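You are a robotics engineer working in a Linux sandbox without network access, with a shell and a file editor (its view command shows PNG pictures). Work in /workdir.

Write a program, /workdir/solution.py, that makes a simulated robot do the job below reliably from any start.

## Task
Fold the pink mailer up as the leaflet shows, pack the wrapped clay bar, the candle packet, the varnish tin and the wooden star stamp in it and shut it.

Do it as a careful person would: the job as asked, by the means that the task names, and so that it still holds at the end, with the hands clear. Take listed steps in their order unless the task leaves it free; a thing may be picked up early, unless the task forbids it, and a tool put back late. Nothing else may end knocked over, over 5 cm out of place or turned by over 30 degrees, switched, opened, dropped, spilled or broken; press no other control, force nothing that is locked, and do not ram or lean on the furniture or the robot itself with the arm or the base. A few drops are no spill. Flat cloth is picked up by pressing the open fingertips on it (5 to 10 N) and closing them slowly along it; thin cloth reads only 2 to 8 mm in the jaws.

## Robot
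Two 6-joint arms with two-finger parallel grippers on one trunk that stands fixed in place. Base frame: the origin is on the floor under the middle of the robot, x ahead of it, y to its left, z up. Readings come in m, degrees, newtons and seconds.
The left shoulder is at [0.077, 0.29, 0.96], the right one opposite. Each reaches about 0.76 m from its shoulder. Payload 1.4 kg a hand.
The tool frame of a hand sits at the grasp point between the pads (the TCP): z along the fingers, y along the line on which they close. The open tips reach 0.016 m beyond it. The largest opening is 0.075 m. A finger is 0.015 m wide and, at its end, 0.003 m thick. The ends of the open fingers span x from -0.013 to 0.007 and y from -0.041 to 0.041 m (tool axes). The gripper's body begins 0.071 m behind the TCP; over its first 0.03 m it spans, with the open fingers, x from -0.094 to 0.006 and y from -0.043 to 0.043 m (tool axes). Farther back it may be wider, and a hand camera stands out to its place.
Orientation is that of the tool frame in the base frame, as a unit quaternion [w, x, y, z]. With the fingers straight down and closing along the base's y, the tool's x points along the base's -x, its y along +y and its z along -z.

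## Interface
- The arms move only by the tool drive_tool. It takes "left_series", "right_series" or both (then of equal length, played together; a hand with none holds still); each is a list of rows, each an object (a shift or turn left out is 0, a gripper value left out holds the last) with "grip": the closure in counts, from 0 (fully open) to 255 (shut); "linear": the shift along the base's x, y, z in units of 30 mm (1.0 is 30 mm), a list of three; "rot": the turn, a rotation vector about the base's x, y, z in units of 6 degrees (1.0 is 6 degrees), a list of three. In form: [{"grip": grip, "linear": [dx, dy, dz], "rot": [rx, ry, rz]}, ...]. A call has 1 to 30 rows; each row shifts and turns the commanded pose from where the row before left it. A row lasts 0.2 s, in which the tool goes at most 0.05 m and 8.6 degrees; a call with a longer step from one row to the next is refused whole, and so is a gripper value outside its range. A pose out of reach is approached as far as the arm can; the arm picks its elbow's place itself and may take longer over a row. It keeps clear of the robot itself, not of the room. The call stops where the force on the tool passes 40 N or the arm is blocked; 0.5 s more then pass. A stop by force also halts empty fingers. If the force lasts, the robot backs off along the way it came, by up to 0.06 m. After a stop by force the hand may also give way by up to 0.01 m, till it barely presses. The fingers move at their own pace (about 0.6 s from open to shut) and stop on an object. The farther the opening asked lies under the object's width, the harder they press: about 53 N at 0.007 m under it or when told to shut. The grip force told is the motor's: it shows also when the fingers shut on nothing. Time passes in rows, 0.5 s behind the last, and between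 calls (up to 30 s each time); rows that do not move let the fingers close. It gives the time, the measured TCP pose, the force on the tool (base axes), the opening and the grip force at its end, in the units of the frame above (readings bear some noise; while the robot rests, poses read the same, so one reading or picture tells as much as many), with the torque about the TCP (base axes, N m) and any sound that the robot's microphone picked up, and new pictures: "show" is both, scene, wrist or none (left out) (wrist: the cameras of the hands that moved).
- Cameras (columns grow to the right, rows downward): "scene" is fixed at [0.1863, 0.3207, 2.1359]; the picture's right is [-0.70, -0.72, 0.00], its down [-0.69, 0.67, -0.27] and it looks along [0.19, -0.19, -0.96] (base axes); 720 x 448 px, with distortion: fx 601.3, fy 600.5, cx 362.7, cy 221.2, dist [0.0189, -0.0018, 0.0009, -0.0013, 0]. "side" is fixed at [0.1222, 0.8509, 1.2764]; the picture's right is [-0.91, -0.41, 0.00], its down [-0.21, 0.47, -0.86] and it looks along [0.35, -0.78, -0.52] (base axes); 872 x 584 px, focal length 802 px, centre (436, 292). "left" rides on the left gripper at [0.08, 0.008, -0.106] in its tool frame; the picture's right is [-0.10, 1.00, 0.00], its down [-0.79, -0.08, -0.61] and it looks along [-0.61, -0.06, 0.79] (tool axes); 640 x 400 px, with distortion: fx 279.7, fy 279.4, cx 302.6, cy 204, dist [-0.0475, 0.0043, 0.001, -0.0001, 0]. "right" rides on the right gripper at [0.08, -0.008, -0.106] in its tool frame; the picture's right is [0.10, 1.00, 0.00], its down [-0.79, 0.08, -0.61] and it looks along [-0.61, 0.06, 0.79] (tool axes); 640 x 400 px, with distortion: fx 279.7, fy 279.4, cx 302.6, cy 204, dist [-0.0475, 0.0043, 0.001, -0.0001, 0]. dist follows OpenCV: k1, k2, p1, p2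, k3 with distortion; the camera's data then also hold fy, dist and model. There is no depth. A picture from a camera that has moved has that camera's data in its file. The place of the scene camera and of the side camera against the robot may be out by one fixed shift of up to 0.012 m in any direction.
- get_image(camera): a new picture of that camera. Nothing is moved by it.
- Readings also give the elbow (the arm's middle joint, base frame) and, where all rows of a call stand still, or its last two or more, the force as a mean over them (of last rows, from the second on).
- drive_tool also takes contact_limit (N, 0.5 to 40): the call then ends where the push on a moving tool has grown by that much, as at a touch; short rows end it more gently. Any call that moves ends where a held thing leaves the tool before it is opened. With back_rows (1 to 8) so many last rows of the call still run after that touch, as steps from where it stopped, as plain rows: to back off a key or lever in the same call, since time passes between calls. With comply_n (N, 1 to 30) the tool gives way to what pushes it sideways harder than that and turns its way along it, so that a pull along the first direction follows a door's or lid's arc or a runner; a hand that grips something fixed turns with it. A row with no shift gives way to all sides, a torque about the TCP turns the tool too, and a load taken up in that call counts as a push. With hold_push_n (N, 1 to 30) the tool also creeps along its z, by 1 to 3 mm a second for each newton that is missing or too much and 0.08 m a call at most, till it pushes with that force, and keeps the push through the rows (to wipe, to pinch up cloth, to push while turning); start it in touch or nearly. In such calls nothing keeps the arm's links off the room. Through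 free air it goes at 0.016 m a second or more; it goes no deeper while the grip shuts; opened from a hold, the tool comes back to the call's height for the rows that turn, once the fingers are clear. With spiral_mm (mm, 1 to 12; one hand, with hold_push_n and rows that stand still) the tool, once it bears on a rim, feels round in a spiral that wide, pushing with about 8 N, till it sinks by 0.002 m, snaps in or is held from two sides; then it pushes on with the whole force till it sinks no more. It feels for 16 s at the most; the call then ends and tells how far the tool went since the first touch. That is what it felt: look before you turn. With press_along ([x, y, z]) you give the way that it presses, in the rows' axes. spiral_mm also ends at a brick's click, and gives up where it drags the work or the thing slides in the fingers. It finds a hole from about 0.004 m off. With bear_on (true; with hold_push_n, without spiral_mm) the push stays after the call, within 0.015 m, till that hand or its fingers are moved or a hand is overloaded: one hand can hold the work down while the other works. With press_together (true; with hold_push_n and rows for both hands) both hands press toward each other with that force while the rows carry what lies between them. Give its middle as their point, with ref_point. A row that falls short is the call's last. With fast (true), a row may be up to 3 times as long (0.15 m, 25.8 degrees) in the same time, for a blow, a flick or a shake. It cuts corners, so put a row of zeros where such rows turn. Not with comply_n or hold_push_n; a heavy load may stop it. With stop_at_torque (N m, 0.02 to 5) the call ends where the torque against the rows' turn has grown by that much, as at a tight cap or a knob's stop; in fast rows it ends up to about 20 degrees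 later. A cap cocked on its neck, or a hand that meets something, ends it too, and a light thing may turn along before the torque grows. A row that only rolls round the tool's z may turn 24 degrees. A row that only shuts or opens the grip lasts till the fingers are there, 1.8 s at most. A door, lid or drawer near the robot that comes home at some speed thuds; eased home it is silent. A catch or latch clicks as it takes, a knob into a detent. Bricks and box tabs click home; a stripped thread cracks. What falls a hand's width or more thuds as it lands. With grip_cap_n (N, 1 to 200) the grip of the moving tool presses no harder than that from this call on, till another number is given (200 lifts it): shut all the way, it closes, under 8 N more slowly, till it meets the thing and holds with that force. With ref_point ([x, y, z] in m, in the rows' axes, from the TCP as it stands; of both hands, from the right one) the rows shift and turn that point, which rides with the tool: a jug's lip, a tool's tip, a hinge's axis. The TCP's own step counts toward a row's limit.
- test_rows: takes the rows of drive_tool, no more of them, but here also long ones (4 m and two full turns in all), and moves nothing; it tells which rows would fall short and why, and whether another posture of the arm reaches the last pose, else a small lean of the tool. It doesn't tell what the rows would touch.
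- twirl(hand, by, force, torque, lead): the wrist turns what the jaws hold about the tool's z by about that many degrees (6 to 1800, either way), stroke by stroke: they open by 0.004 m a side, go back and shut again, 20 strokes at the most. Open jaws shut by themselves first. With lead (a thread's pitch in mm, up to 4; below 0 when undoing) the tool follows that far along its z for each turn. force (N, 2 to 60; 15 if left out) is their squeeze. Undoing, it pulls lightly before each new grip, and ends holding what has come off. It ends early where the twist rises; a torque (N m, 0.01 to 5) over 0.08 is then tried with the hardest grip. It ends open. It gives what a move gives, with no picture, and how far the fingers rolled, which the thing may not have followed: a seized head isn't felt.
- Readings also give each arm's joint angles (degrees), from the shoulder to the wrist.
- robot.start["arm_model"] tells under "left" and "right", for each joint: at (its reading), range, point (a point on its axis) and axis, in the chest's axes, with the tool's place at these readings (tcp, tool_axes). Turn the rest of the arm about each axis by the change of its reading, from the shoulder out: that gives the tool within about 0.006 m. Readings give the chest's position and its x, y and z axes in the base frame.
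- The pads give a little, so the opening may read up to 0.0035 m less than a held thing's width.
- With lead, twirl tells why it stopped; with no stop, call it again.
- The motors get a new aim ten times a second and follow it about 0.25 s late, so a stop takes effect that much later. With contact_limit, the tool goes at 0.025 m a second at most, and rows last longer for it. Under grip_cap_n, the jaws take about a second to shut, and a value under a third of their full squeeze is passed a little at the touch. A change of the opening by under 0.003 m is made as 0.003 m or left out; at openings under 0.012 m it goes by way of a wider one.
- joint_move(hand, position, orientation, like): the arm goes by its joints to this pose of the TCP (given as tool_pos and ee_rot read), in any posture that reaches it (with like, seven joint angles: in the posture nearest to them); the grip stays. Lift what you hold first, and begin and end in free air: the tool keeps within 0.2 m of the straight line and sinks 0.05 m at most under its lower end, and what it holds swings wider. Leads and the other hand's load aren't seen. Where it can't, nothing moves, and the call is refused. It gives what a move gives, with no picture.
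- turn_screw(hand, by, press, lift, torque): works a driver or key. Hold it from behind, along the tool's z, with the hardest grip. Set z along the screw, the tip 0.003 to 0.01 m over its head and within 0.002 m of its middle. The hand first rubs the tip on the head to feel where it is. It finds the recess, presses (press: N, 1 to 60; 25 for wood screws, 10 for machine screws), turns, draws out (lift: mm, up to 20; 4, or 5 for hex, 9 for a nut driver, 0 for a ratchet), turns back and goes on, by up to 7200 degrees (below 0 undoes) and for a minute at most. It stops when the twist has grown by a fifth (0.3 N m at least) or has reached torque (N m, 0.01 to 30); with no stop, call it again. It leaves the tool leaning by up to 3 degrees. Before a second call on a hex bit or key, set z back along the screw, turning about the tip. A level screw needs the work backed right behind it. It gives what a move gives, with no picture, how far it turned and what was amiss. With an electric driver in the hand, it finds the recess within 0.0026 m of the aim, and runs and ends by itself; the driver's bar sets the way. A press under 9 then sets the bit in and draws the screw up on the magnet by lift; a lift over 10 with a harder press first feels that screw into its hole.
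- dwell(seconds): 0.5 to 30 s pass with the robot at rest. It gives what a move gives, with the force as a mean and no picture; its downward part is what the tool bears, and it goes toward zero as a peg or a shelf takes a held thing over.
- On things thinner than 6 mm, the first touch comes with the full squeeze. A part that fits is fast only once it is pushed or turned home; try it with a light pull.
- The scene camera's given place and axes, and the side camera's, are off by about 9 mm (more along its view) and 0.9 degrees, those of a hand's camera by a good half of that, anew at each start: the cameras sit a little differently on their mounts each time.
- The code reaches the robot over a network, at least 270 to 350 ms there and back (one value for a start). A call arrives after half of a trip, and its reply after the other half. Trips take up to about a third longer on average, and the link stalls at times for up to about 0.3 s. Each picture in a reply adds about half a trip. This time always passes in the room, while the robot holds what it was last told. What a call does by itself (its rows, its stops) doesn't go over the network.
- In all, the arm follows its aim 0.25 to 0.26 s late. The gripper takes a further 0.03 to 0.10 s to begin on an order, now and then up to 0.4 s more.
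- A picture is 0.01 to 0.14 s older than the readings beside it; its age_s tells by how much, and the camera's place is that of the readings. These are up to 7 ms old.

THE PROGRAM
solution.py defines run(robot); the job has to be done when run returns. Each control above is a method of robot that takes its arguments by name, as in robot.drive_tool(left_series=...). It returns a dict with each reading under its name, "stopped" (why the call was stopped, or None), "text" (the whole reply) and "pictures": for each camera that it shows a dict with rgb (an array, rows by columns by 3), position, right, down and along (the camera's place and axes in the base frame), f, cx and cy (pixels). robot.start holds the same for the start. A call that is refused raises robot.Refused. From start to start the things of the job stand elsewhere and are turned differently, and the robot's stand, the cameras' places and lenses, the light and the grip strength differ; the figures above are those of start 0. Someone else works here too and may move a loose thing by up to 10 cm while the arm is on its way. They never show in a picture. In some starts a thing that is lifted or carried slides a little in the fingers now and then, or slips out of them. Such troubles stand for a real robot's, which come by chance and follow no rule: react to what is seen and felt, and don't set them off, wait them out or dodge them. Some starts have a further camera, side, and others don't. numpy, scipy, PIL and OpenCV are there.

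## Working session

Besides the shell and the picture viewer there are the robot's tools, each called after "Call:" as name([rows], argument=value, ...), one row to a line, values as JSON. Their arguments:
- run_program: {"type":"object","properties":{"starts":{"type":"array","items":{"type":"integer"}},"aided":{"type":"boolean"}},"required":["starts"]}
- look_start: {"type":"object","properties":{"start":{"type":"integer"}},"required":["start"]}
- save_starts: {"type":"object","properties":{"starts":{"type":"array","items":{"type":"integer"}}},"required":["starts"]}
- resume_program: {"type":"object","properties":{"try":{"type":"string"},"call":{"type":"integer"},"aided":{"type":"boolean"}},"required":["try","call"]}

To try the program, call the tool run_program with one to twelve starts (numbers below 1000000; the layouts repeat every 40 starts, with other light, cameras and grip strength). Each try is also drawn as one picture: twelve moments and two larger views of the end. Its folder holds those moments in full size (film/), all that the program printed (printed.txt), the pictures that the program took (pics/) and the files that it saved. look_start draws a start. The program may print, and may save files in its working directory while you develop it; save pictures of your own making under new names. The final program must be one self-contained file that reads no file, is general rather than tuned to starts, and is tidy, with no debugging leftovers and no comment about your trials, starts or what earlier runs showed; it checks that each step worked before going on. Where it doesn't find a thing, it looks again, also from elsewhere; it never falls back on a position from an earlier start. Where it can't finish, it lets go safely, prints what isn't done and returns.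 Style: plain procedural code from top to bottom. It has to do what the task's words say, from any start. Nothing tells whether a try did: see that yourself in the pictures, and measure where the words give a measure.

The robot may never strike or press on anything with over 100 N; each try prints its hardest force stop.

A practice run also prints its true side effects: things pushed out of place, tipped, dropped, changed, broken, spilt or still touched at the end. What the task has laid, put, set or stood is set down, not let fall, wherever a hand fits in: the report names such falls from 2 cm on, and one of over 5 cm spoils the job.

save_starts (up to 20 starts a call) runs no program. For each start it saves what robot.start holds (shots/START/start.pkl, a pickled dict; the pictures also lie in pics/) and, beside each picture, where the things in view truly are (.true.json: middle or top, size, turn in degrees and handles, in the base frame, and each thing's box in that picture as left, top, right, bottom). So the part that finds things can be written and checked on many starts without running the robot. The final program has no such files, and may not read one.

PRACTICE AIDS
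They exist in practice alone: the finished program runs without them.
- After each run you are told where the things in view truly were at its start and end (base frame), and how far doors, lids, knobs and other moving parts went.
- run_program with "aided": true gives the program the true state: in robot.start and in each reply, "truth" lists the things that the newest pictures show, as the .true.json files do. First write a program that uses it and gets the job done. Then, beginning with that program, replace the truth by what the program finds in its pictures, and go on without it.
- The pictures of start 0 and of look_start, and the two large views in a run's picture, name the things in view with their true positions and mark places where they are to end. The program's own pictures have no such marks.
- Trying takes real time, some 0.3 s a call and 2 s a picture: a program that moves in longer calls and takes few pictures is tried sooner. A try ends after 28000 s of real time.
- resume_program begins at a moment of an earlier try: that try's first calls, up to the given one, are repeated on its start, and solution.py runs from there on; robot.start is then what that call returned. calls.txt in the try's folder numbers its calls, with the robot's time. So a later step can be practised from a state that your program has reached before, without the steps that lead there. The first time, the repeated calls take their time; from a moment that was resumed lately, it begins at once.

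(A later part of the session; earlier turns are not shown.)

```bash
cd /workdir; cat src/c_survey.py src/b_things.py
```

```text
# ---------------------------------------------------------------- calibration

FINGER_CORNERS = np.array([[6.3, -39.0, 15.8], [6.3, 39.0, 15.8]])
FLAT_RIM = rims(panel_poses((0, 0, 0), {}), [0, 0, 1e5])[0] - TABLE * UP


def find_fingertip(grey, guess):
    """The peak of the dark finger near a pixel."""
    left, top = int(guess[0]) - 40, int(guess[1]) - 45
    patch = cv2.resize(grey[top:top + 95, left:left + 80], None, fx=4, fy=4)
    dark, light = np.percentile(patch, 6), np.percentile(patch, 65)
    count, labels, stats, _ = cv2.connectedComponentsWithStats((patch < (dark + light) / 2).astype(np.uint8))
    if count < 2 or light < 1.5 * dark:
        return None
    finger = 1 + np.argmax(stats[1:, cv2.CC_STAT_AREA])
    peak = stats[finger, cv2.CC_STAT_TOP]
    columns = np.nonzero(labels[peak + 4:peak + 12] == finger)[1]
    if peak < 2 or not 3 < len(columns) / 32 < 12:
        return None
    return np.array([left + (columns.mean() + 0.5) / 4 - 0.5, top + (peak + 1) / 4 - 0.5])


def mounted(arm, cal):
    return arm["mount"][0] + cal[15:18], turn(cal[12:15]) @ arm["mount"][1]


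def find_fingertips(hand, views):
    """The open fingertips' pixels; the brightest of several pictures has a clean background."""
    grey = np.max([view["grey"] for view in views], 0)
    tips = [find_fingertip(grey, guess) for guess in project(views[0], FINGER_CORNERS, S[hand]["mount"])]
    return None if tips[0] is None or tips[1] is None else np.array(tips)


def without_picture(view):
    return {key: view[key] for key in ("name", "q", "lens", "focus", "centre")}


def off_by(view, met, box, cal=None):
    """By how many pixels the flat blank's edges miss those that a hand's camera met."""
    return misses(view, placed(box, FLAT_RIM), met, camera_pose(S[view["name"]], view["q"], cal))


def calibrate(sightings, box):
    """Fit both arms' errors and the flat blank's pose to the edges that the hands' cameras met.

    Sightings from before the blank was last moved count with the pose that it had then."""
    def errors(x):
        parts, cals = [], dict(zip(HANDS, (x[:18], x[18:36])))
        for view, met, then in S["sightings"] + sightings:
            parts.append(off_by(view, met, x[36:] if then is None else then, cals[view["name"]]) * np.sqrt(12 / len(met[0])))
        for hand, (view, pixels) in S["fingertips"].items():
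            parts.append((project(view, FINGER_CORNERS, mounted(S[hand], cals[hand])) - pixels).ravel() / 0.4)
        return np.concatenate(parts + [x[:18] / CAL_SPREAD, x[18:36] / CAL_SPREAD])
    x = fit(errors, np.r_[S["left"]["cal"], S["right"]["cal"], box], 2, 2.0, 36 + 4 * len(S["fingertips"]))[0]
    S["left"]["cal"], S["right"]["cal"] = x[:18], x[18:36]
    return x[36:]


# ---------------------------------------------------------------- looking about

# For the left hand: heading off the arm's own, pitch, roll, and the camera's distance from what it looks at.
SURVEY = [(95, -22, -12, 300), (55, 8, 10, 240), (15, 28, -20, 210), (-10, 15, 22, 200),
          (-30, 40, 0, 200), (-65, 20, 20, 210), (-100, -15, 12, 260)]
OVERVIEWS = [(-15, 5, 0, 330), (-40, 0, 0, 360), (15, -5, 0, 360)]
INSIDE_VIEWS = [(-50, -15, 0, 215), (-50, -22, 0, 240)]
DOWN_VIEWS = [(-30, -25, 0, 300), (-30, -12, 0, 300)]
LOW_VIEWS = [(-65, 22, 0, 320), (-50, 18, 0, 320), (-35, 15, 0, 320)]


def stand_aside(*hands):
    for hand in hands:
        travel(hand, to(np.array([260.0, 470.0 * SIDE[hand], 980.0]), attitude(-10 * SIDE[hand], 15)))


def viewpoint(hand, target, heading, pitch, roll, distance):
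    """A waypoint from which the hand's camera sees the target, or None."""
    arm, around = S[hand], surroundings(hand)
    axes = attitude(bearing(target - arm["point"][0]) + heading * SIDE[hand], pitch, roll * SIDE[hand])
    tip = target - distance * axes @ arm["mount"][1][:, 2] - axes @ (arm["mount"][0] - TIP)
    tip[2] = max(tip[2], TABLE + 55)
    tip[0] += max(0, 260 - (tip + axes @ (arm["mount"][0] - TIP))[0])
    for inward in (0, 40, 80):
        way = to(tip + inward * unit(np.r_[arm["point"][0][:2] - tip[:2], 0]), axes, OPEN, free=True)
        if is_free(hand, way, around, 20):
            return way
    return None


def glance(hand, way):
    """Move a hand and take its camera's picture there."""
    drive(hand, way, rest=1)
    for _ in range(4):
        before = read_joints(hand)
        drive(hand, to(), show="wrist")
        if np.abs(read_joints(hand) - before).max() < 0.12:
            break
    learn_friction(hand)
    return view_of(hand, S["reply"]["pictures"][hand]) if hand in S["reply"]["pictures"] else look(hand)


def overviews(hand, target, stances=OVERVIEWS):
    """Pictures of a place from a hand's camera, one after the other, each from elsewhere."""
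    for stance in stances:
        way = viewpoint(hand, target, *stance)
        if way is not None:
            yield glance(hand, way)


def blank_in(view):
    """The flat blank's pose by one picture alone, or None."""
    seen = fit_mailer([view], search_mailer(view, {}, np.array([400.0, 0.0, 0.0]), range(-180, 180, 5)), {}, (30, 20, 12, 8, 5))
    return seen and seen[0]


def find_blank():
    """A first rough idea of where the blank lies and the leaflet stands."""
    for view in chained([look("scene")], *(overviews(hand, np.array([450.0, 0.0, TABLE])) for hand in HANDS)):
        S["box"] = blank_in(view)
        if S["box"] is not None:
            return find_leaflet(view, S["box"])
    raise Setback("the mailer is not in sight")


def survey():
    """Look at the flat blank from many sides, to learn its pose and the errors of the arms and cameras."""
    sightings, views, scenes, box = [], [], [], S["box"]
    before = blank_in(look("scene"))
    calibrate([], box)
    for hand in HANDS:
        own = []
        for stance in SURVEY:
            way = viewpoint(hand, placed(box, [0, 40, 0]), *stance)
            if way is None:
                continue
            own.append(glance(hand, way))
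            known = sum(view["name"] == hand for view, _, _ in S["sightings"] + sightings)
            spread = np.array([2, 2, 2, 6, 6, 6]) if known > 1 else np.array([5, 5, 5, 20, 20, 20])
            seen = fit_camera(own[-1], box, (30, 20, 12, 6, 3, 3), spread)
            if seen is None and not known:
                guess = search_mailer(own[-1], {}, box, range(-15, 20, 5))
                seen = fit_camera(own[-1], guess, (30, 20, 12, 6, 3, 3), spread)
                box = guess if seen else box
            if seen:
                sightings.append((own[-1], seen[1], None))
                box = calibrate(sightings, box)
        pixels = find_fingertips(hand, own) if own else None
        if pixels is not None:
            S["fingertips"][hand] = (without_picture(own[0]), pixels)
        scenes.append(look("scene"))
        stand_aside(hand)
        views += own
    sightings = [(view, met, None) for view, met, _ in sightings if np.mean(off_by(view, met, box) ** 2) < 2.5 ** 2]
    for hand in HANDS:
        insist(sum(view["name"] == hand for view, _, _ in S["sightings"] + sightings) > 3, "the " + hand + " camera does not find the blank")
    box = calibrate(sightings, box)
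    scene = look("scene")
    after = blank_in(scene)
    insist(before is None or after is None or np.linalg.norm(after[:2] - before[:2]) < 4, "the blank has been moved")
    S["box"] = box
    S["sightings"] += [(without_picture(view), met, box) for view, met, _ in sightings]
    for view in views:
        view["pose"] = camera_pose(S[view["name"]], view["q"])
    if after is not None:
        scene["pose"] = (scene["pose"][0] + np.r_[box[:2] - after[:2], 0], scene["pose"][1])
    seen = fit_camera(scene, box, (20, 12, 6, 3, 3), np.array([1.0, 1.0, 1.0, 15, 15, 15]))
    insist(seen, "the scene camera does not find the blank")
    S["scene"] = seen[0]
    note('survey', sightings)
    return [dict(view, pose=S["scene"]) for view in [scene] + scenes] + views


def recognise(views, doubtful, turns, seek):
    """The mailer's pose and folds by these pictures, the scene camera's first; or None."""
    box, folds = search_mailer(views[0], S["folds"], S["box"], turns), S["folds"]
    if disagreement(views, S["box"], folds) < disagreement(views, box, folds) + 1000:
        box = S["box"]
    for _ in range(seek * (2 if "back" in doubtful else 1)):
        box = (fit_mailer(views, box, folds, (20, 12), doubtful) or [box])[0]
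        folds = try_creases(views, box, folds, doubtful)
    return fit_mailer(views, box, folds, doubtful=doubtful)


def inspect(hand, *doubtful, stances=OVERVIEWS, seek=True):
    """Find the mailer's pose anew with a free hand's camera and the scene camera, and the angles of the doubtful creases.

    These are sought over their whole range, or else only near where they are thought to be."""
    turns = range(-30, 35, 5)
    for view in overviews(hand, placed(S["box"], [0, 30, 40]), stances):
        views = [look("scene"), view]
        seen = recognise(views, doubtful, turns, seek)
        seen = note('inspect', views, doubtful, seen)
        if seen:
            S["box"] = seen[0]
            S["folds"].update({name: seen[1][name] for name in doubtful})
            return views
        turns = range(-180, 180, 6)
    raise Setback("the mailer is not as it was left")


def check_unmoved():
    views, folds = [look("scene")], S["folds"]
    best = search_mailer(views[0], folds, S["box"], range(-30, 35, 10))
    note('unmoved', disagreement(views, S["box"], folds) - disagreement(views, best, folds), best)
    insist(np.linalg.norm(best[:2] - S["box"][:2]) < 25 and abs(wrap(best[2] - S["box"][2])) < 15
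           or disagreement(views, S["box"], folds) < disagreement(views, best, folds) + 3000, "the mailer has been moved")


# ---------------------------------------------------------------- the table and what is on it

GRID = 5.0


def chart(views, test, darkest=0):
    """The share of the pictures in which each place on the table passes a test, and whether any shows it."""
    shown = [(view["hidden"] == 0) & (view["grey"] > darkest) for view in views]
    votes = sum(from_above(view, np.dstack([test(view) & valid, valid]), GRID, 0)[0] for view, valid in zip(views, shown))
    return votes[..., 0] / np.maximum(votes[..., 1], 0.5), votes[..., 1] > 0.5


def cells(points):
    """Column and row in a chart."""
    return np.round((np.asarray(points)[..., 1::-1] + [800, 50]) / GRID).astype(np.int32)


def places(mask):
    return np.argwhere(mask) * GRID - [50, 800]


def footprint(box, margin, folds=None):
    mask = draw(panel_poses(box, folds or {}), (int(1050 / GRID), int(1600 / GRID)), cells)
    return cv2.distanceTransform(1 - mask, cv2.DIST_L2, 5) * GRID <= margin


def find_table(views, box):
    """Note the table's near edge, and how much bare table there is about each place."""
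    share, seen = chart(views, is_table)
    blank = footprint(box, 12)
    middle = slice(*cells([[0, box[1] - 450], [0, box[1] + 450]])[:, 0].clip(0))
    counted = (seen & ~blank)[:, middle]
    rows = (share[:, middle] * counted).sum(1) / np.maximum(counted.sum(1), 20)
    near = max(range(*cells([[130, 0], [placed(box, [0, 55, 0])[0] - 40, 0]])[:, 1]), key=lambda i: rows[i:i + 10].mean() ** 3 - rows[i - 4:i].mean() ** 3)
    S["edge"] = near * GRID - 50
    bare = cv2.medianBlur(((chart(views, is_table, 70)[0] > 0.5) | blank).astype(np.uint8), 5)
    for item in S["items"].values():
        cv2.circle(bare, cells(item).tolist(), int(60 / GRID), 1, -1)
    bare[:near] = 0
    S["bare"] = cv2.distanceTransform(bare, cv2.DIST_L2, 5) * GRID


def find_leaflet(view, box):
    """Note where the leaflet stands, by the lowest of its pink drawings; False where they are not seen."""
    pink = (chart([view], is_pink)[0] > 0.6) & ~footprint(box, 12)
    points = places(cv2.morphologyEx(pink.astype(np.uint8), cv2.MORPH_OPEN, np.ones((3, 3))))
    points = points[(points[:, 0] > box[0] + 100) & (np.abs(points[:, 1] - box[1]) < 500)]
    if len(points) < 150:
        return False
    cream = np.log(view["grey"]) - 2 * view["tint"][..., 1]
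    lines, feet = np.mgrid[-4:5:8, -180:181:10, 0:1].reshape(3, 2, -1).transpose(1, 2, 0), []
    for angle in range(-20, 21):
        depth, across = (points @ about_z(angle)[:2, :2]).T
        across = across[depth < depth.min() + 70]
        feet += [(*about_z(angle)[:2, :2] @ [depth.min() - gap, (across.min() + across.max()) / 2], angle) for gap in range(6, 36, 4)]
    S["leaflet"] = np.array(max(feet, key=lambda foot: np.diff(sample(cream, project(view, placed(foot, lines))), axis=0).clip(-0.3, 0.3).sum()))
    S["fixtures"] = placed(S["leaflet"], [(0.45 * way, y, 0.89 * way) for way in range(0, 321, 20) for y in range(-220, 221, 20)])
    return True


COMPASS = np.array([about_z(angle)[:2, 0] for angle in range(0, 360, 15)])


def on_level(view, pixel, height):
    """The point at a height over the table that a pixel shows."""
    ideal = cv2.undistortPoints(np.array([[(pixel - view["centre"]) / view["focus"]]], float), np.eye(3), view["lens"])[0, 0]
    place, sight = view["pose"][0], view["pose"][1] @ np.r_[ideal, 1]
    return place + sight * (TABLE + height - place[2]) / min(sight[2], -1e-3)


def hulls_of(mask):
    joined = cv2.morphologyEx(mask.astype(np.uint8), cv2.MORPH_CLOSE, np.ones((5, 5)))
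    hulls = [cv2.convexHull(contour)[:, 0] for contour in cv2.findContours(joined, cv2.RETR_EXTERNAL, cv2.CHAIN_APPROX_SIMPLE)[0]]
    return [hull for hull in hulls if cv2.contourArea(hull) > 50]


def find_item(view, name, near, within, floor=0.0, upright=True):
    """The pose of a thing that the picture shows whole, no further than that from a place; or None.

    One that need not be upright is known by its colour and rough size alone."""
    tint, labelled = np.array(ITEMS[name][4]), ITEMS[name][5]
    strength = view["tint"] @ tint * (view["grey"] > 22)
    strength *= strength > 0.85 * np.linalg.norm(view["tint"], axis=2)
    patches = [(hull, coloured) for coloured in (strength > 0.12, strength > 0.24) for hull in hulls_of(coloured)]
    shape, best = np.vstack([flat(item_outline(name)) + (floor + z) * UP for z in ITEMS[name][2:4]]), (np.inf, None)
    for hull, coloured in patches:
        middle = on_level(view, (hull.min(0) + hull.max(0)) / 2, floor + 12)
        if np.linalg.norm(middle[:2] - near[:2]) > within or middle[0] < 120:
            continue
        expected = cv2.contourArea(cv2.convexHull(project(view, placed([*middle[:2], 0], shape)).astype(np.float32)))
        filled = coloured[cv2.fillConvexPoly(np.zeros_like(view["hidden"]), hull, 1) > 0].mean()
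        if upright:
            likely = 0.5 < cv2.contourArea(hull) / expected < 1.8 and (filled < 0.9 if labelled else filled > 0.7)
        else:
            likely = 0.4 < cv2.contourArea(hull) / expected < 1.5 and all(
                np.linalg.norm(item[:2] - middle[:2]) > 18 for known, item in S["items"].items() if known != name)
        if not likely:
            continue
        spans = (hull @ COMPASS.T).max(0) + 0.3
        pixel = np.linalg.norm(middle - view["pose"][0]) / view["focus"][0]

        def errors(x):
            return np.r_[(project(view, placed(x, shape)) @ COMPASS.T).max(0) + x[3] - spans, 2 * x[3], 0.003 * x[2]]
        start = min(([*middle[:2], angle, 0] for angle in range(-90, 90, 15)), key=lambda x: np.square(errors(x)).sum())
        x = fit(errors, start, 4, 1.0, 2)[0]
        misfit = np.sqrt(np.mean(errors(x) ** 2)) / (0.7 + 1.0 / pixel)
        if misfit < (1 if upright else 5):
            best = min(best, (misfit + np.linalg.norm(x[:2] - near[:2]) / 500, x[:3]), key=lambda found: found[0])
    return best[1]
```

```bash
cd /workdir; cat src/a_shape.py src/b_see.py
```

```text
# ---------------------------------------------------------------- the mailer's shape

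def both_halves(half):
    return np.vstack([half, np.array(half)[::-1] * [-1, 1]])


# Each panel as it lies flat: the panel that it hangs on, how far out their crease is and which way, its outline.
PANELS = {
    "floor": (None, 0.0, (0, 0), both_halves([(93.3, -56.5), (93.3, 56.5)])),
    "front": ("floor", 56.5, (0, -1), both_halves([(7, -107.5), (10.5, -115.2), (91, -115.2), (91, -56.5)])),
    "back": ("floor", 56.5, (0, 1), both_halves([(91, 56.5), (91, 115.5)])),
    "lid": ("back", 115.5, (0, 1), both_halves([(82, 115.5), (82, 225)])),
    "tuck": ("lid", 225.0, (0, 1), both_halves([(78.5, 225), (78.5, 254), (76.5, 262.5), (72, 269.8), (65, 275.2), (56, 277.4)]))}
EAR = np.array([(90, 58.7), (139.5, 58.7), (143.3, 63), (143.3, 97.5), (117.8, 111.4), (90, 113.3)])
SIDE_PANELS = {
    "front ear": ("front", 90.0, (EAR * [1, -1])[::-1]),
    "back ear": ("back", 90.0, EAR),
    "wall": ("floor", 93.3, [(93.3, -57.9), (152.3, -57.9), (152.3, 57.9), (93.3, 57.9)]),
    "top": ("{} wall", 152.3, [(152.3, -54.3), (159.1, -54.3), (159.1, 54.3), (152.3, 54.3)]),
    "inner": ("{} top", 159.1, [(159.1, -54), (217, -50.8), (217, -41), (219.7, -38.5), (219.7, -20.5), (217, -18),
                                (217, 18), (219.7, 20.5), (219.7, 38.5), (217, 41), (217, 50.8), (159.1, 54)]),
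    "wing": ("lid", 82.0, [(82, 117), (86, 117), (98.7, 122.6), (109.5, 131.2), (117.5, 140.2), (124.3, 149.3),
                           (133, 164), (133, 200.7), (82, 218)])}
PANELS.update({f"{side} {name}": (parent.format(side), crease, (-SIDE[side], 0),
                                  (np.array(outline) * [-SIDE[side], 1])[::-SIDE[side]])
               for side in HANDS for name, (parent, crease, outline) in SIDE_PANELS.items()})


def placed(box, points):
    """From the mailer's frame to the robot's; box is its x, y and turn."""
    return np.asarray(points, float) @ about_z(box[2]).T + [box[0], box[1], TABLE]


def panel_poses(box, folds):
    """For each panel, the turn and shift that take its flat outline to where it is."""
    poses = {None: (about_z(box[2]), placed(box, [0, 0, CARD / 2]))}
    for name, (parent, crease, outward, _) in PANELS.items():
        out = np.array([*outward, 0.0])
        bend = turn(folds.get(name, 0.0) * np.array([out[1], -out[0], 0.0]))
        axes, shift = poses[parent]
        poses[name] = (axes @ bend, shift + axes @ (out - bend @ out) * crease)
    return poses


def flat(points):
    return np.c_[points, np.zeros(len(points))]


def speckle(outline, gap=14.0):
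    """Points all over a panel."""
    xs, ys = (np.arange(low + gap / 2, high, gap) for low, high in zip(outline.min(0), outline.max(0)))
    inside = [(x, y) for x in xs for y in ys if cv2.pointPolygonTest(outline.astype(np.float32), (x, y), False) > 0]
    rim = [np.linspace(a, b, int(np.linalg.norm(b - a) / gap) + 2)[1:] for a, b in zip(outline, np.roll(outline, -1, 0))]
    return flat(np.vstack(rim + inside))


SPECKLES = {name: speckle(panel[3]) for name, panel in PANELS.items()}


def mailer_points(box, folds):
    poses = panel_poses(box, folds)
    return np.vstack([SPECKLES[name] @ poses[name][0].T + poses[name][1] for name in PANELS])


# ---------------------------------------------------------------- the things that go in it

# Length, width, the heights between which it is coloured, that colour, and whether it has a white label.
ITEMS = {"clay bar": (62, 40, 1, 18, (0.72, -0.7), True),
         "candle packet": (60, 30, 1, 18, (-0.68, -0.73), True),
         "varnish tin": (39, 39, 12, 19, (-0.72, 0.7), False),
         "star stamp": (34, 34, 1, 18, (0.55, -0.83), False)}


def item_outline(name):
    half = np.array(ITEMS[name][:2]) / 2
    if name == "varnish tin":
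        return half * [about_z(angle)[:2, 0] for angle in range(0, 360, 20)]
    return half * [(1, 1), (1, -1), (-1, -1), (-1, 1)]


SPECKLES.update({name: speckle(item_outline(name)) + 16 * UP for name in ITEMS})


# ---------------------------------------------------------------- getting about without touching anything

def beads(start, end, first, last, count):
    """A row of balls, each as place and radius."""
    start, end = np.r_[start, first], np.r_[end, last]
    return start + np.arange(count)[:, None] / (count - 1) * (end - start)


# In the tool's axes, from the fingertips: the gripper with its camera, and one finger at the middle.
GRIPPER = np.vstack([beads((-44, 0, -182), (-44, 0, -120), 32, 32, 3), beads((-5, 0, -150), (80, 0, -126), 9, 18, 4)]
                    + [beads((x, -30, -102), (x, 30, -102), 17, 17, 3) for x in (-80, -44, -8)])
FINGER = np.vstack([beads((0, 2, -5), (-4, 10, -72), 5, 12, 6), beads((-22, 4, -30), (-84, 9, -76), 6, 11, 5)])
MARGINS = np.array([22.0, 25.0, 15.0, 12.0])      # to the things, the other arm, the table and the robot's body


def balls(arm, q, width):
    """The arm as balls: upper arm, forearm, wrist, gripper and fingers."""
    cal = arm["cal"]
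    place, axes, p, lines = chain(arm, q + cal[:6] + sag(arm, q))
    bend = p[2] + 72 * turn(-42 * lines[2]) @ unit(p[3] - p[2])
    out = np.sign(lines[4] @ (p[4] - p[5])) * lines[4]
    hand = np.vstack([GRIPPER, FINGER + [0, width / 2, 0, 0], FINGER * [1, -1, 1, 1] - [0, width / 2, 0, 0]])
    hand[:, :3] = place + (hand[:, :3] + TIP) @ axes.T
    whole = np.vstack([beads(p[1], p[2], 42, 42, 6), beads(bend, p[3], 40, 34, 7), beads(p[3], p[4] - 40 * out, 34, 34, 3),
                       beads(p[4] + 10 * out, p[4] + 28 * out, 36, 36, 2), hand])
    whole[:, :3] = (whole[:, :3] - BASE_PIVOT) @ turn(cal[6:9]).T + BASE_PIVOT + cal[9:12]
    return whole


def surroundings(hand, apart_from=None):
    """What a hand has to keep clear of: points on the things, and the other arm as it is and as it is told to be."""
    points = [S["fixtures"]] + [placed(item, SPECKLES[name]) for name, item in S["items"].items() if name != apart_from]
    if S["box"] is not None:
        points.append(mailer_points(S["box"], S["folds"]))
    arm = S[other(hand)]
    return cKDTree(np.vstack(points)), np.vstack([balls(arm, q, arm["width"]) for q in (arm["q"], arm["aim"])])


def clearances(arm, q, width, around):
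    things, rival = around
    own = balls(arm, q, width)[4:]
    centre, radius = own[:, :3], own[:, 3]
    body = np.minimum(np.maximum(centre[:, 0] - 170, centre[:, 2] - 925), np.maximum(centre[:, 0] - 80, np.abs(centre[:, 1]) - 120))
    return np.array([(things.query(centre, distance_upper_bound=120)[0] - radius).min(),
                     (cdist(centre, rival[:, :3]) - radius[:, None] - rival[:, 3]).min(),
                     (centre[:, 2] - radius).min() - TABLE, (body - radius)[2:].min()])


def joint_steps(arm, stations, step, swing):
    """Joint angles from station to station, no further apart than that for the fingertips."""
    rows = []
    for a, b in zip(stations, stations[1:]):
        poses = [chain(arm, a + (b - a) * k)[:2] for k in (0, 0.5, 1)]
        count = 2 * max(max(np.linalg.norm(u[0] - v[0]) / step, np.linalg.norm(turn_of(u[1] @ v[1].T)) / swing)
                        for u, v in zip(poses, poses[1:]))
        rows += list(np.linspace(a, b, int(max(count, np.abs(b - a).max() / swing / 1.5)) + 2)[1:])
    return rows


def find_route(hand, goal, width):
    """Stations between the arm's joint angles and the goal's that keep it clear, and by how much they fail to."""
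    arm, around = S[hand], surroundings(hand)
    ends = [(q, chain(arm, q)[0], np.minimum(clearances(arm, q, width, around), MARGINS)) for q in (arm["q"], goal)]
    low, high = (arm["limits"] + [[4, -4], [4, -4], [16, -16], [4, -4], [4, -4], [4, -4]]).T

    def fault(vias):
        total = 0.0
        for q in joint_steps(arm, [arm["q"], *vias, goal], 30, 12)[:-1]:
            need = np.min([MARGINS] + [gaps - 4 + 0.2 * np.linalg.norm(chain(arm, q)[0] - place) for _, place, gaps in ends], 0)
            total += np.maximum(need - clearances(arm, q, width, around), 0).sum()
        return total

    def drawn_back(q, back, up):
        place, axes = chain(arm, q)[:2]
        return np.clip(solve(arm, place - back * axes[:, 2] + up * UP, axes, q)[0], low, high)
    best, chance = (fault([]), []), np.random.default_rng(0)
    shifts = [(60, 40), (0, 90), (110, 0), (60, 120)]
    for attempt in range(200):
        if best[0] < 3:
            break
        if attempt < len(shifts):
            vias = [drawn_back(q, *shifts[attempt]) for q in (arm["q"], goal)]
            vias.insert(1, np.mean(vias, 0))
        else:
            vias = np.array(best[1] or np.linspace(arm["q"], goal, 5)[1:-1])
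            nudge = chance.normal(size=6) * chance.choice([5, 12, 25])
            vias = list(np.clip(vias + np.outer(chance.random(3) < 0.6, nudge), low, high))
        best = min(best, (fault(vias), vias), key=lambda route: route[0])
    return best[1], best[0]


def travel(hand, way, show=None):
    """Take a hand to a waypoint through free air."""
    arm = S[hand]
    goal, room = joints_for(arm, way["tip"], way["axes"])
    width = arm["width"] if way["width"] is None else way["width"]
    vias, fault = find_route(hand, goal, max(width, arm["width"])) if room >= 0 else ([], np.inf)
    insist(fault <= 40, "there is no clear way for the " + hand + " arm")
    rows = joint_steps(arm, [arm["q"], *vias, goal], 45, 8) + [goal] * (2 if show else 1)
    send({hand: [aim_for(arm, q, np.zeros(6), width) for q in rows]}, show)


def is_free(hand, way, around, margin=8.0):
    """Whether the arm reaches a waypoint with room to spare, and without touching anything there."""
    q, room = joints_for(S[hand], way["tip"], way["axes"])
    return room > 5 and (clearances(S[hand], q, way["width"], around) > [margin, 15, -4, 6]).all()


def back_off():
    """Set down what is carried, let go of the card, and take both hands out of it."""
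    near = [hand for hand in HANDS if clearances(S[hand], S[hand]["q"], S[hand]["width"], surroundings(hand))[[0, 2]].min() < 40
            or S[hand]["width"] < 5 and opening(hand) > 0.9]
    for hand in HANDS:
        with suppress(Setback):
            if hand not in near:
                stand_aside(hand)
    for hand in near:
        with suppress(Setback):
            if S["load"] and opening(hand) > 20 and S[hand]["width"] == 0:
                drive(hand, to(np.r_[tip_meant(hand)[0][:2], TABLE + S["load"][1][2] + CARD]), step=6, rest=2)
            drive(hand, to(), rest=1)
        with suppress(Setback):
            S[hand]["width"] = np.clip(opening(hand) + 12, 36, OPEN)
            send({hand: [S[hand]["sent"] + (S[hand]["width"],)] * 4}, grip_cap_n=200)
    S.update(holder=None, load=None)
    for (back, up), hand in product(((45, 0), (25, 25), (0, 30), (45, 0)), near[:]):
        with suppress(Setback):
            if hand in near:
                tip, axes = tip_meant(hand)
                clear = -back * axes[:, 2] + up * UP
                drive(hand, [to(tip + 1.6 * clear), to(tip + 2 * clear + 30 * UP)], step=12)
                near.remove(hand)


# ---------------------------------------------------------------- cameras

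def view_of(name, picture):
    """A picture with its lens, and the best known place and axes of its camera."""
    view = dict(name=name, rgb=picture["rgb"], lens=np.array(picture.get("dist", [0.0] * 5)),
                focus=np.array([picture["f"], picture.get("fy", picture["f"])]),
                centre=np.array([picture["cx"], picture["cy"]]))
    if name in HANDS:
        view["q"] = read_joints(name)
        view["pose"] = camera_pose(S[name], view["q"])
    else:
        view["pose"] = S["scene"] or (
            np.array(picture["position"]) * 1000, square_up(np.c_[picture["right"], picture["down"], picture["along"]]))
    view["hidden"] = hidden_by_arms(view)
    return with_colours(view)


def with_colours(view):
    smooth = cv2.GaussianBlur(view["rgb"].astype(np.float32), (0, 0), 0.7) + 3
    smooth *= table_colour(view, smooth) ** -1 * 128
    red, green, blue = np.moveaxis(smooth, 2, 0)
    view.update(pink=red - green, grey=smooth.mean(2), tint=np.log(np.dstack([red, blue]) / green[..., None]))
    clear = (view["grey"] > 60) & (view["tint"][..., 0] < 0.13) & (view["hidden"] == 0)
    view["pinkness"] = is_pink(view).astype(np.float32) - clear     # 0 on what may hide the mailer
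    view["near pink"] = cv2.dilate(is_pink(view).astype(np.uint8), np.ones((3, 3)))
    return view


def hidden_by_arms(view):
    mask = np.zeros(view["rgb"].shape[:2], np.uint8)
    for hand in HANDS:
        for *centre, radius in balls(S[hand], read_joints(hand), S["reply"][hand + "_width"] * 1000) if hand != view["name"] else []:
            ahead = (centre - view["pose"][0]) @ view["pose"][1]
            if ahead[2] > max(40, 0.5 * np.hypot(*ahead[:2])):
                cv2.circle(mask, project(view, centre).astype(int).tolist(), int((radius + 12) * view["focus"][0] / ahead[2]), 1, -1)
    return mask


def table_colour(view, rgb):
    """The usual colour of the bare table in a picture; all colours are taken relative to it."""
    spots = np.mgrid[300:640:8, -520:520:8, TABLE:TABLE + 1].reshape(3, -1).T
    pixels = project(view, spots)[None]
    colours = sample(rgb, pixels)[0][sample(view["hidden"], pixels, 1)[0] == 0]
    colours = colours[(colours.min(1) > 45) & (colours[:, 0] < 1.3 * colours[:, 1])]
    return np.median(colours, 0) if len(colours) > 30 else np.full(3, 128, np.float32)


def look(name):
    return view_of(name, call("get_image", camera=name)["pictures"][name])


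def project(view, points, pose=None):
    place, axes = pose or view["pose"]
    c = (np.asarray(points, float) - place) @ axes
    depth = np.maximum(c[..., 2], 1.0)
    x, y = c[..., 0] / depth, c[..., 1] / depth
    k1, k2, p1, p2 = view["lens"][:4]
    r = np.minimum(x * x + y * y, 4.0)
    k = 1 + k1 * r + k2 * r * r
    return np.stack([x * k + 2 * p1 * x * y + p2 * (r + 2 * x * x),
                     y * k + p1 * (r + 2 * y * y) + 2 * p2 * x * y], -1) * view["focus"] + view["centre"]


def sample(image, pixels, outside=0.0):
    pixels = np.asarray(pixels, np.float32)
    return cv2.remap(image, pixels[..., 0], pixels[..., 1], cv2.INTER_LINEAR, borderValue=(outside,) * 3)


def fit(errors, x, rounds=3, soft=1.0, plain=0):
    """Least squares that ignores outliers, except among the last `plain` errors; gives x and its covariance."""
    x = np.array(x, float)
    for _ in range(rounds):
        now = errors(x)
        slopes = np.array([errors(x + 0.01 * e) - now for e in np.eye(len(x))]).T / 0.01
        step = np.zeros(len(x))
        for widen in (4, 2, 1, 1):
            weight = 1 / np.sqrt(1 + ((now + slopes @ step) / soft / widen) ** 2)
            weight[len(now) - plain:] = 1
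            weighted = slopes * weight[:, None]
            normal = weighted.T @ weighted + 1e-9 * np.eye(len(x))
            step = -np.linalg.solve(normal, weighted.T @ (now * weight))
        x += step
    return x, np.linalg.inv(normal)


# ---------------------------------------------------------------- the mailer in a picture

def along_edges(corners, gap=4.0):
    """Points along the longer sides of a polygon, and the side's direction at each."""
    points, ways = [], []
    for a, b in zip(corners, np.roll(corners, -1, 0)):
        length = np.linalg.norm(b - a)
        if length >= 7:
            count, way = max(1, int((length - 3) / gap)), (b - a) / length
            points += [a + way * (1.5 + (i + 0.5) * (length - 3) / count) for i in range(count)]
            ways += [way] * count
    return flat(points), flat(ways)


RIMS = {name: along_edges(panel[3]) for name, panel in PANELS.items()}


def rims(poses, eye):
    """Points along the edges of all panels, on the faces that are turned to the eye, and the edges' directions."""
    points, ways = [], []
    for name, (rim, way) in RIMS.items():
        axes, shift = poses[name]
        face = np.clip(8 * axes[:, 2] @ unit(eye - shift - axes @ rim[0]), -1, 1) * CARD / 2
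        points.append((rim + face * UP) @ axes.T + shift)
        ways.append(way @ axes.T)
    return np.vstack(points), np.vstack(ways)


def draw(poses, shape, to_pixels):
    """The mailer's silhouette."""
    mask = np.zeros(shape, np.uint8)
    for name, panel in PANELS.items():
        corners = to_pixels(flat(panel[3]) @ poses[name][0].T + poses[name][1]).clip(-4000, 4000)
        cv2.fillPoly(mask, [np.round(corners * 8).astype(np.int32)], 1, shift=3)
    return mask


def silhouette(view, poses, pose=None):
    return draw(poses, view["grey"].shape, lambda points: project(view, points, pose))


def meet_edges(view, poses, pose, reach):
    """For the points of the rims that lie on the silhouette: the nearest step from pink to not pink across it."""
    points, ways = rims(poses, pose[0])
    pixels = project(view, points, pose)
    way = project(view, points + ways, pose) - pixels
    across = np.c_[way[:, 1], -way[:, 0]] / (np.linalg.norm(way, axis=1)[:, None] + 1e-9)
    ahead = (points - pose[0]) @ pose[1]
    slack = 1.5 + 1.5 * view["focus"][0] / np.maximum(ahead[:, 2], 50)
    cover = sample(silhouette(view, poses, pose), pixels + np.array([-1, 1])[:, None, None] * slack[:, None] * across).astype(int)
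    index = np.nonzero((cover[0] != cover[1]) & (np.hypot(ahead[:, 0], ahead[:, 1]) < 1.6 * ahead[:, 2]))[0]
    if len(index) == 0:
        return index, pixels[index], across[index]
    pixels, across = pixels[index], (across * (cover[0] - cover[1])[:, None])[index]
    offsets = np.arange(-reach - 4, reach + 4.01, 0.5)
    line = pixels[:, None] + offsets[None, :, None] * across[:, None]
    pink, grey = sample(view["pink"], line), sample(view["grey"], line)
    drop = pink[:, 6:-10] - pink[:, 10:-6]
    clean = (pink[:, 2:-14] > 11) & (pink[:, 14:-2] < 0.45 * pink[:, 2:-14]) & (grey[:, 16:] > 0.42 * grey[:, :-16])
    for beyond in (4, 6.5):     # the card's cut edge is grey too
        clean &= sample(view["near pink"], line[:, 8:-8] + beyond * across[:, None]) == 0
    offsets = offsets[8:-8]
    score = np.where(clean, drop, 0) * (1 - 0.3 * np.abs(offsets) / reach)
    best, rows = np.clip(score.argmax(1), 1, len(offsets) - 2), np.arange(len(index))
    a, b, c = drop[rows, best - 1], drop[rows, best], drop[rows, best + 1]
    found = pixels + (offsets[best] + 0.5 * np.clip(0.5 * (a - c) / np.minimum(a - 2 * b + c, -1e-3), -1, 1))[:, None] * across
    good = (score[rows, best] > 4.5) & ((found > 4) & (found < np.array(view["pink"].shape[::-1]) - 5)).all(1)
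    good &= sample(view["hidden"], found[None])[0] == 0
    return index[good], found[good], across[good]


def misses(view, points, met, pose=None):
    index, found, across = met
    return ((project(view, points[index], pose) - found) * across).sum(1)


def fit_camera(view, box, reaches, spread):
    """Turn and shift a camera till the flat blank fits its picture; gives the pose and the edges met, or None."""
    poses, (place, axes), x = panel_poses(box, {}), view["pose"], np.zeros(6)
    points = rims(poses, place)[0]
    for reach in reaches:
        met = meet_edges(view, poses, (place + x[3:], turn(x[:3]) @ axes), reach)
        if len(met[0]) < 30:
            return None

        def errors(x):
            return np.r_[misses(view, points, met, (place + x[3:], turn(x[:3]) @ axes)), x / spread * reach / 2]
        x = fit(errors, x, 1, max(0.4, reach / 6), 6)[0]
    close = np.abs(errors(x)[:-6]) < 1
    if close.sum() < max(60, 0.7 * len(close)):
        return None
    return (place + x[3:], turn(x[:3]) @ axes), tuple(part[close] for part in met)


SLACK = {"lid": 4.0, "tuck": 5.0, "left wall": 4.0, "right wall": 4.0}      # how far a crease may be from where it is thought to be


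def pixel_size(view, box):
    return np.linalg.norm(placed(box, [0, 0, 30]) - view["pose"][0]) / view["focus"][0]


def fit_mailer(views, box, folds, reaches=(20, 13, 8, 5, 3.5), doubtful=()):
    """Move the mailer and its bent creases till its outline fits the pictures; gives both, or None."""
    guess = np.r_[box, list(folds.values())]
    x, spread = guess, np.r_[40, 40, 20, [SLACK.get(name, 3.0) * (2 if name in doubtful else 1) for name in folds]]
    sizes = [pixel_size(view, box) for view in views]
    for reach in reaches:
        poses = panel_poses(x[:3], dict(zip(folds, x[3:])))
        met = [meet_edges(view, poses, view["pose"], max(2, round(reach / size))) for view, size in zip(views, sizes)]
        if sum(len(edges[0]) for edges in met) < 40:
            return None

        def errors(x):
            poses = panel_poses(x[:3], dict(zip(folds, x[3:])))
            return np.concatenate([misses(view, rims(poses, view["pose"][0])[0], edges) * size / (0.8 + 0.25 * size)
                                   for view, edges, size in zip(views, met, sizes)] + [4 * (x - guess) / spread])
        x = fit(errors, x, 1, max(0.8, reach / 6), len(x))[0]
    return (x[:3], dict(zip(folds, x[3:]))) if (np.abs(errors(x)[:-len(x)]) < 2).mean() > 0.6 else None


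def from_above(view, image, gap, height, outside=0.0):
    """The table as a map: rows run along x and columns along y."""
    xs, ys = np.arange(-50, 1000, gap), np.arange(-800, 800, gap)
    grid = np.stack(np.meshgrid(xs, ys, [TABLE + height], indexing="ij"), -1)[:, :, 0]
    return sample(image.astype(np.float32), project(view, grid), outside), xs, ys


def is_pink(view):
    red, blue = np.moveaxis(view["tint"], 2, 0)
    return (red > 0.17) & (blue > -0.15 - 0.1 * red) & (blue < 0.75 * red) & (view["grey"] > 35)


def is_table(view):
    return (np.abs(view["tint"]).max(2) < 0.085) & (view["grey"] > 70) & (view["grey"] < 175)


def search_mailer(view, folds, near, turns, gap=6.0):
    """The pose in which the mailer best covers what is pink, among those turned so far from a given one."""
    pink, xs, ys = from_above(view, view["pinkness"], gap, 0)
    half, eye, best = int(330 / gap), view["pose"][0], (-np.inf, None)
    pink = cv2.copyMakeBorder(pink, half, half, half, half, cv2.BORDER_CONSTANT)

    def shadow(points):
        cast = eye + (points - eye) * (eye[2] - TABLE) / np.maximum(eye[2] - points[:, 2:], 20)
        return (cast[:, :2] - near[:2])[:, ::-1] / gap + half
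    for angle in near[2] + np.array(turns):
        shape = draw(panel_poses([*near[:2], angle], folds), (2 * half + 1,) * 2, shadow).astype(np.float32)
        match = cv2.matchTemplate(pink, shape - 0.3 * cv2.dilate(shape, np.ones((7, 7))), cv2.TM_CCORR)
        i, j = np.unravel_index(match.argmax(), match.shape)
        best = max(best, (match[i, j], (xs[i], ys[j], wrap(angle))))
    return np.array(best[1], float)


def disagreement(views, box, folds):
    """The area of table that the mailer would cover in this state, less the pink that it would."""
    poses = panel_poses(box, folds)
    return -np.mean([view["pinkness"][silhouette(view, poses) > 0].sum() * pixel_size(view, box) ** 2 for view in views])


def side_parts(side):
    return [side + " wall", side + " top", side + " inner"]


ROLLED = [(90, 90, 90), (50, 45, 65), (48, 40, 20), (44, 0, 0)]       # a side wall that is locked, or has sprung back


def try_creases(views, box, folds, names):
    """Try these creases at all their angles, and keep what fits clearly better than what is expected."""
    sides = [side for side in HANDS if side + " inner" in names]
    trials = [[{name: angle} for angle in range(-66 if name == "lid" else -6, 130, 6)] for name in names if name.split()[0] not in sides]
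    folds = {**dict.fromkeys(names, 0.0), **folds}
    for states in trials + [[dict(zip(side_parts(side), angles)) for angles in ROLLED] for side in sides]:
        best = min([{}, *states], key=lambda state: disagreement(views, box, {**folds, **state})
                   + 3 * max([abs(angle - folds[name]) for name, angle in state.items()], default=0))
        folds = {**folds, **best}
    return folds
```

```bash
cd /workdir; cat dev/o.sh; cat dev/hooks.py; cat dev/e3.py; cat dev/build.py; ls runs | tail -14
```

```text
#!/bin/bash
# o.sh RUN START|x [from-step] [to-step]
[ $2 = x ] && L=$(ls -d /workdir/runs/$1_start*) || L=/workdir/runs/$1_start$2
for d in $L; do echo "=== ${d##*/}"; awk -v a=${3:-0} -v b=${4:-99} '/^## /{s=$2} (s>=a && s<=b) || /^(Trace|  File|[A-Za-z]*Error)/' $d/out.txt | grep -v "^== " | grep -E "${G:-.}" | grep -vE "${X:-^$}" | head -${N:-400} | sed -E 's/ +/ /g; s/\[ /[/g; s/; the commanded pose.*//; s/\(the readings.*//; s/\. /  /g; s/\.\]/]/g; s/ +/ /g; s/ t0 / /' | cut -c1-${W:-200}; done


# ======================= DEV
import sys, os, pickle, time, glob, traceback
np.set_printoptions(precision=1, suppress=True, linewidth=220)
SHORT={'left wall top':'LT','left inner wall':'LI','left outer wall':'LO','left front ear':'LFE','left back ear':'LBE','front wall':'F','back wall':'B','left lid wing':'LW','right front ear':'RFE','lid':'LID','tuck flap':'TK','right lid wing':'RW','right back ear':'RBE','right outer wall':'RO','right wall top':'RT','right inner wall':'RI'}
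FOLD={'front wall':'front','back wall':'back','lid':'lid','tuck flap':'tuck'}
for s_ in HANDS: FOLD.update({f'{s_} front ear':f'{s_} front ear',f'{s_} back ear':f'{s_} back ear',f'{s_} outer wall':f'{s_} wall',f'{s_} wall top':f'{s_} top',f'{s_} inner wall':f'{s_} inner',f'{s_} lid wing':f'{s_} wing'})
ABBR={v: SHORT[k] for k, v in FOLD.items()}
TRUE_NAME={'clay bar':'wrapped clay bar','candle packet':'candle packet','varnish tin':'varnish tin','star stamp':'wooden star stamp'}
D = dict(n=0, T={}, seen=[], step=0, k=0)
OPT = dict(lean=False, stop=99, pics=True, tries=None, cams='scene', only='')
_call = call
def call(name, **arguments):
    try: reply = _call(name, **arguments)
    except Setback: print('   ! refused', name); raise
    D['n'] += 1
    if reply.get('pictures') and reply.get('truth'):
        D['seen'] = [t['name'] for t in reply['truth']]
        for t in reply['truth']: D['T'][t['name']] = dict(t, n=D['n'])
    ex = [l for l in reply['text'].split('\n') if l and not l.startswith(('left_','right_','clock','chest','left joints','right joints', 'stops so far'))]
    if name != 'get_image' and ex: print('   !', D['n'], name, ' '.join(ex)[:260])
    return reply
def slim(view):
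    return {k: view[k] for k in ('name', 'lens', 'focus', 'centre', 'pose', 'q') if k in view}
def packed_view(view):
    return dict(slim(view), png=cv2.imencode('.png', view['rgb'].astype(np.uint8)[:, :, ::-1], [cv2.IMWRITE_PNG_COMPRESSION, 1])[1], hid=cv2.imencode('.png', view['hidden'])[1])
def state():
    keep = {k: v for k, v in S.items() if k not in ('robot', 'reply')}
    keep['sightings'] = [(slim(v), m, b) for v, m, b in S['sightings']]
    keep['fingertips'] = {h: (slim(v), p) for h, (v, p) in S['fingertips'].items()}
    return keep
def checkpoint(name):
    call('dwell', seconds=0.5)
    pickle.dump((state(), D), open(f'ck_{name}_{S["reply"]["clock"]:.1f}.pkl', 'wb'))
    print(f'== {name} call {D["n"]} clock {S["reply"]["clock"]:.0f} cpu {time.process_time():.0f}')
def restore(robot):
    start = os.getcwd().split('_')[-1]
    f = sorted(glob.glob(f'/workdir/runs/*_{start}/ck_*_{robot.start["clock"]:.1f}.pkl'))[-1]
    keep, d = pickle.load(open(f, 'rb'))
    S.clear(); S.update(keep); D.update(d); S.update(robot=robot, reply=robot.start)
    print('restored', f)
def gauged(t):
    p = np.array([t['centre'][0]*1000, t['centre'][1]*1000, t['yaw']])
    if 'gauge' not in D: return p
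    b0, t0 = D['gauge']; da = wrap(b0[2] - t0[2])
    return np.r_[b0[:2] + about_z(da)[:2, :2] @ (p[:2] - t0[:2]), wrap(p[2] + da)]
def tbox():
    return gauged(D['T']['pink mailer'])
def tfolds(age=1):
    return {v: D['T']['pink mailer '+k]['now'] for k, v in FOLD.items() if D['T'].get('pink mailer '+k, {}).get('n', -9) >= D['n'] - age}
def angles():
    if 'pink mailer' not in D['T']: return ''
    m = D['T']['pink mailer']; e = change_to(S['box'], tbox()); e[:2] = e[:2] @ about_z(S['box'][2])[:2, :2]
    return f"dM{e.round().astype(int)} t{m['tilt']:.0f} " + ' '.join(f"{ABBR[n]}={v:.0f}" for n, v in tfolds(len(OPT['cams'].split()) - 1).items() if abs(v) > 2.5 and (not OPT['only'] or ABBR[n] in OPT['only'].split()))
def local(p, box=None):
    box = S['box'] if box is None else box
    return (np.asarray(p) - [box[0], box[1], TABLE]) @ about_z(box[2])
def felt(h):
    arm = S[h]; q = read_joints(h); place, axes, points, lines = chain(arm, q)
    J = np.cross(lines, place + axes @ TIP - points) / 1000
    tau = np.radians(arm['aim'] - q - arm['bias']) * STIFFNESS
    w = 1 / (np.radians(arm['dead']) * STIFFNESS)
    return np.linalg.lstsq(J * w[:, None], tau * w, rcond=None)[0]
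def rep(tag, *hands, pic=None):
    pic = pic if OPT['pics'] and D['T'] else None
    if pic:
        for c in OPT['cams'].split(): call('get_image', camera=c)
    o = f"[{D['n']}] {tag}"
    for h in hands:
        t, a = tip_now(h); m, b = tip_meant(h); Q = about_z(S['box'][2])
        o += f" |{h[0]} {local(t).round().astype(int)} e{((t-m)@Q).round().astype(int)} F{(felt(h)@Q).round().astype(int)} w{S['reply'][h+'_width']*1000:.1f}"
    print(o, '|', angles() if pic else '')
def dump(kind, **what):
    D['k'] += 1
    pickle.dump(what, open(f'v_{D["k"]:03d}_{kind}.pkl', 'wb'))
    return D['k']
_find_item = find_item
def find_item(view, name, near, within, floor=0.0, upright=True):
    D_last['item'] = (view, name, np.array(near), within, floor)
    return _find_item(view, name, near, within, floor, upright)
D_last = {}
def note(kind, *a):
    aided = 'pink mailer' in D['T']
    if kind == 'survey':
        if aided:
            D.pop('gauge', None); t = tbox(); D['gauge'] = (S['box'].copy(), t)
        rim = rims(panel_poses((0, 0, 0), {}), [0, 0, 1e5])[0] - TABLE * UP
        res = [f"{v['name'][0]}{len(m[0])}:{np.sqrt(np.mean(misses(v, placed(b, rim), m, camera_pose(S[v['name']], v['q'])) ** 2)):.1f}" for v, m, b in S['sightings']]
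        print('survey', S['box'], 'true', t if aided else '', ' '.join(res), 'tips', list(S['fingertips']))
    if kind == 'inspect':
        views, doubtful, seen = a
        truth = (tbox(), tfolds()) if aided else None
        k = dump('inspect', views=[packed_view(v) for v in views], box=S['box'], folds=S['folds'], doubtful=doubtful, seen=seen, truth=truth, items=S['items'], step=D['step'])
        o, bad = f"[{D['n']}] inspect v{k} ", seen is None
        if seen is None: o += 'NONE '
        elif aided:
            e = change_to(seen[0], truth[0]); off = {ABBR[n]: round(v - truth[1].get(n, v)) for n, v in seen[1].items()}
            o += f"err{e} " + ' '.join(f'{n}{v:+d}' for n, v in off.items() if abs(v) > 5)
            bad = np.abs(e / [4, 4, 2.5]).max() > 1 or max(map(abs, off.values()), default=0) > 20
        else: o += f'{seen[0]} ' + ' '.join(f'{ABBR[n]}={v:.0f}' for n, v in seen[1].items())
        if aided: o += f' || {truth[0]} ' + ' '.join(f'{ABBR[n]}={v:.0f}' for n, v in truth[1].items() if abs(v) > 2.5)
        if aided and bad and OPT['lean']:
            seen = truth[0], {n: truth[1].get(n, fold(n)) for n in [*S['folds'], *doubtful]}; o += ' SUBST'
        print(o)
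        return seen
    if kind == 'item':
        name, hand, item = a
        truth = gauged(D['T'][TRUE_NAME[name]]) if TRUE_NAME[name] in D['T'] else None
        k = dump('item', view=packed_view(D_last['item'][0]), args=D_last['item'][1:], item=item, truth=truth)
        o = f"[{D['n']}] item v{k} {name} {hand} {item}"
        if item is not None and truth is not None:
            sym = {'varnish tin': 1e-6, 'star stamp': 90}.get(name, 180)
            o += f' err{np.r_[item[:2] - truth[:2], (item[2] - truth[2] + sym / 2) % sym - sym / 2]}'
        elif truth is not None:
            o += f' true{truth}'
            if OPT['lean']: item = truth; o += ' SUBST'
        print(o)
        return item
    if kind == 'unmoved': print(f"[{D['n']}] unmoved {a[0]:.0f} {change_to(a[1])}")
    if kind == 'packed':
        name = a[0]; t = D['T'].get(TRUE_NAME[name])
        print(f"[{D['n']}] packed {name} {in_mailer(S['items'][name])} {wrap(S['items'][name][2] - S['box'][2]):.0f}", f"true {local(np.r_[gauged(t)[:2], t['centre'][2] * 1000], tbox())} {wrap(gauged(t)[2] - tbox()[2]):.0f}" if t else '')
    if kind == 'setback':
        print('   at', '>'.join(f'{f.name}:{f.lineno}' for f in traceback.extract_tb(a[0].__traceback__)[1:] if f.name not in ('insist', 'drive', 'send', 'move')))
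        rep('setback', *HANDS, pic='scene') if S['box'] is not None else None
        D['setbacks'] = D.get('setbacks', 0) + 1
        if OPT['tries'] is not None and D['setbacks'] > OPT['tries']: raise SystemExit
_persist = persist
def persist(creases, step, *arguments):
    D_last['i'] = i = D_last.get('i', -1) + 1
    if i < D['step']: return
    if i >= OPT['stop']: checkpoint(f'{i:02d}'); raise SystemExit
    if i > D['step'] or not i:
        D['step'] = i
        if i: checkpoint(f'{i:02d}')
    print('##', i, step.__name__, *arguments)
    _persist(creases, step, *arguments)
    if step.__name__ == 'get_ready': print('edge', S['edge'], 'leaflet', S['leaflet'], 'B', S['sideways'], 'A', station(190), {n[:3]: v.round() for n, v in S['items'].items()})
_run, _set_up = run, set_up_arms
def run(robot):
    global set_up_arms
    sys.stdout = open('out.txt', 'w', buffering=1)
    for t in robot.start.get('truth') or []: D['T'][t['name']] = t
    if robot.start['clock'] > 0.3: set_up_arms = restore
    try: _run(robot)
    except SystemExit: print('stopped early'); return
    except Exception: print(traceback.format_exc()); return
    rep('END', pic='scene'); print('clock', S['reply']['clock'], 'cpu', time.process_time())
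OPT.update(lean=False, tries=4, cams='scene', only='')
import sys,glob
src=''.join(open(f).read() for f in sorted(glob.glob('/workdir/src/*.py')))
open('/workdir/dev/sol.py','w').write(src)
if len(sys.argv)>1:
    src+=open('/workdir/dev/hooks.py').read()+open(sys.argv[1]).read()
open('/workdir/solution.py','w').write(src)
093_start114
093_start99
094_start116
094_start117
094_start119
094_start120
094_start122
094_start124
094_start126
094_start127
094_start128
094_start131
094_start135
094_start154
```

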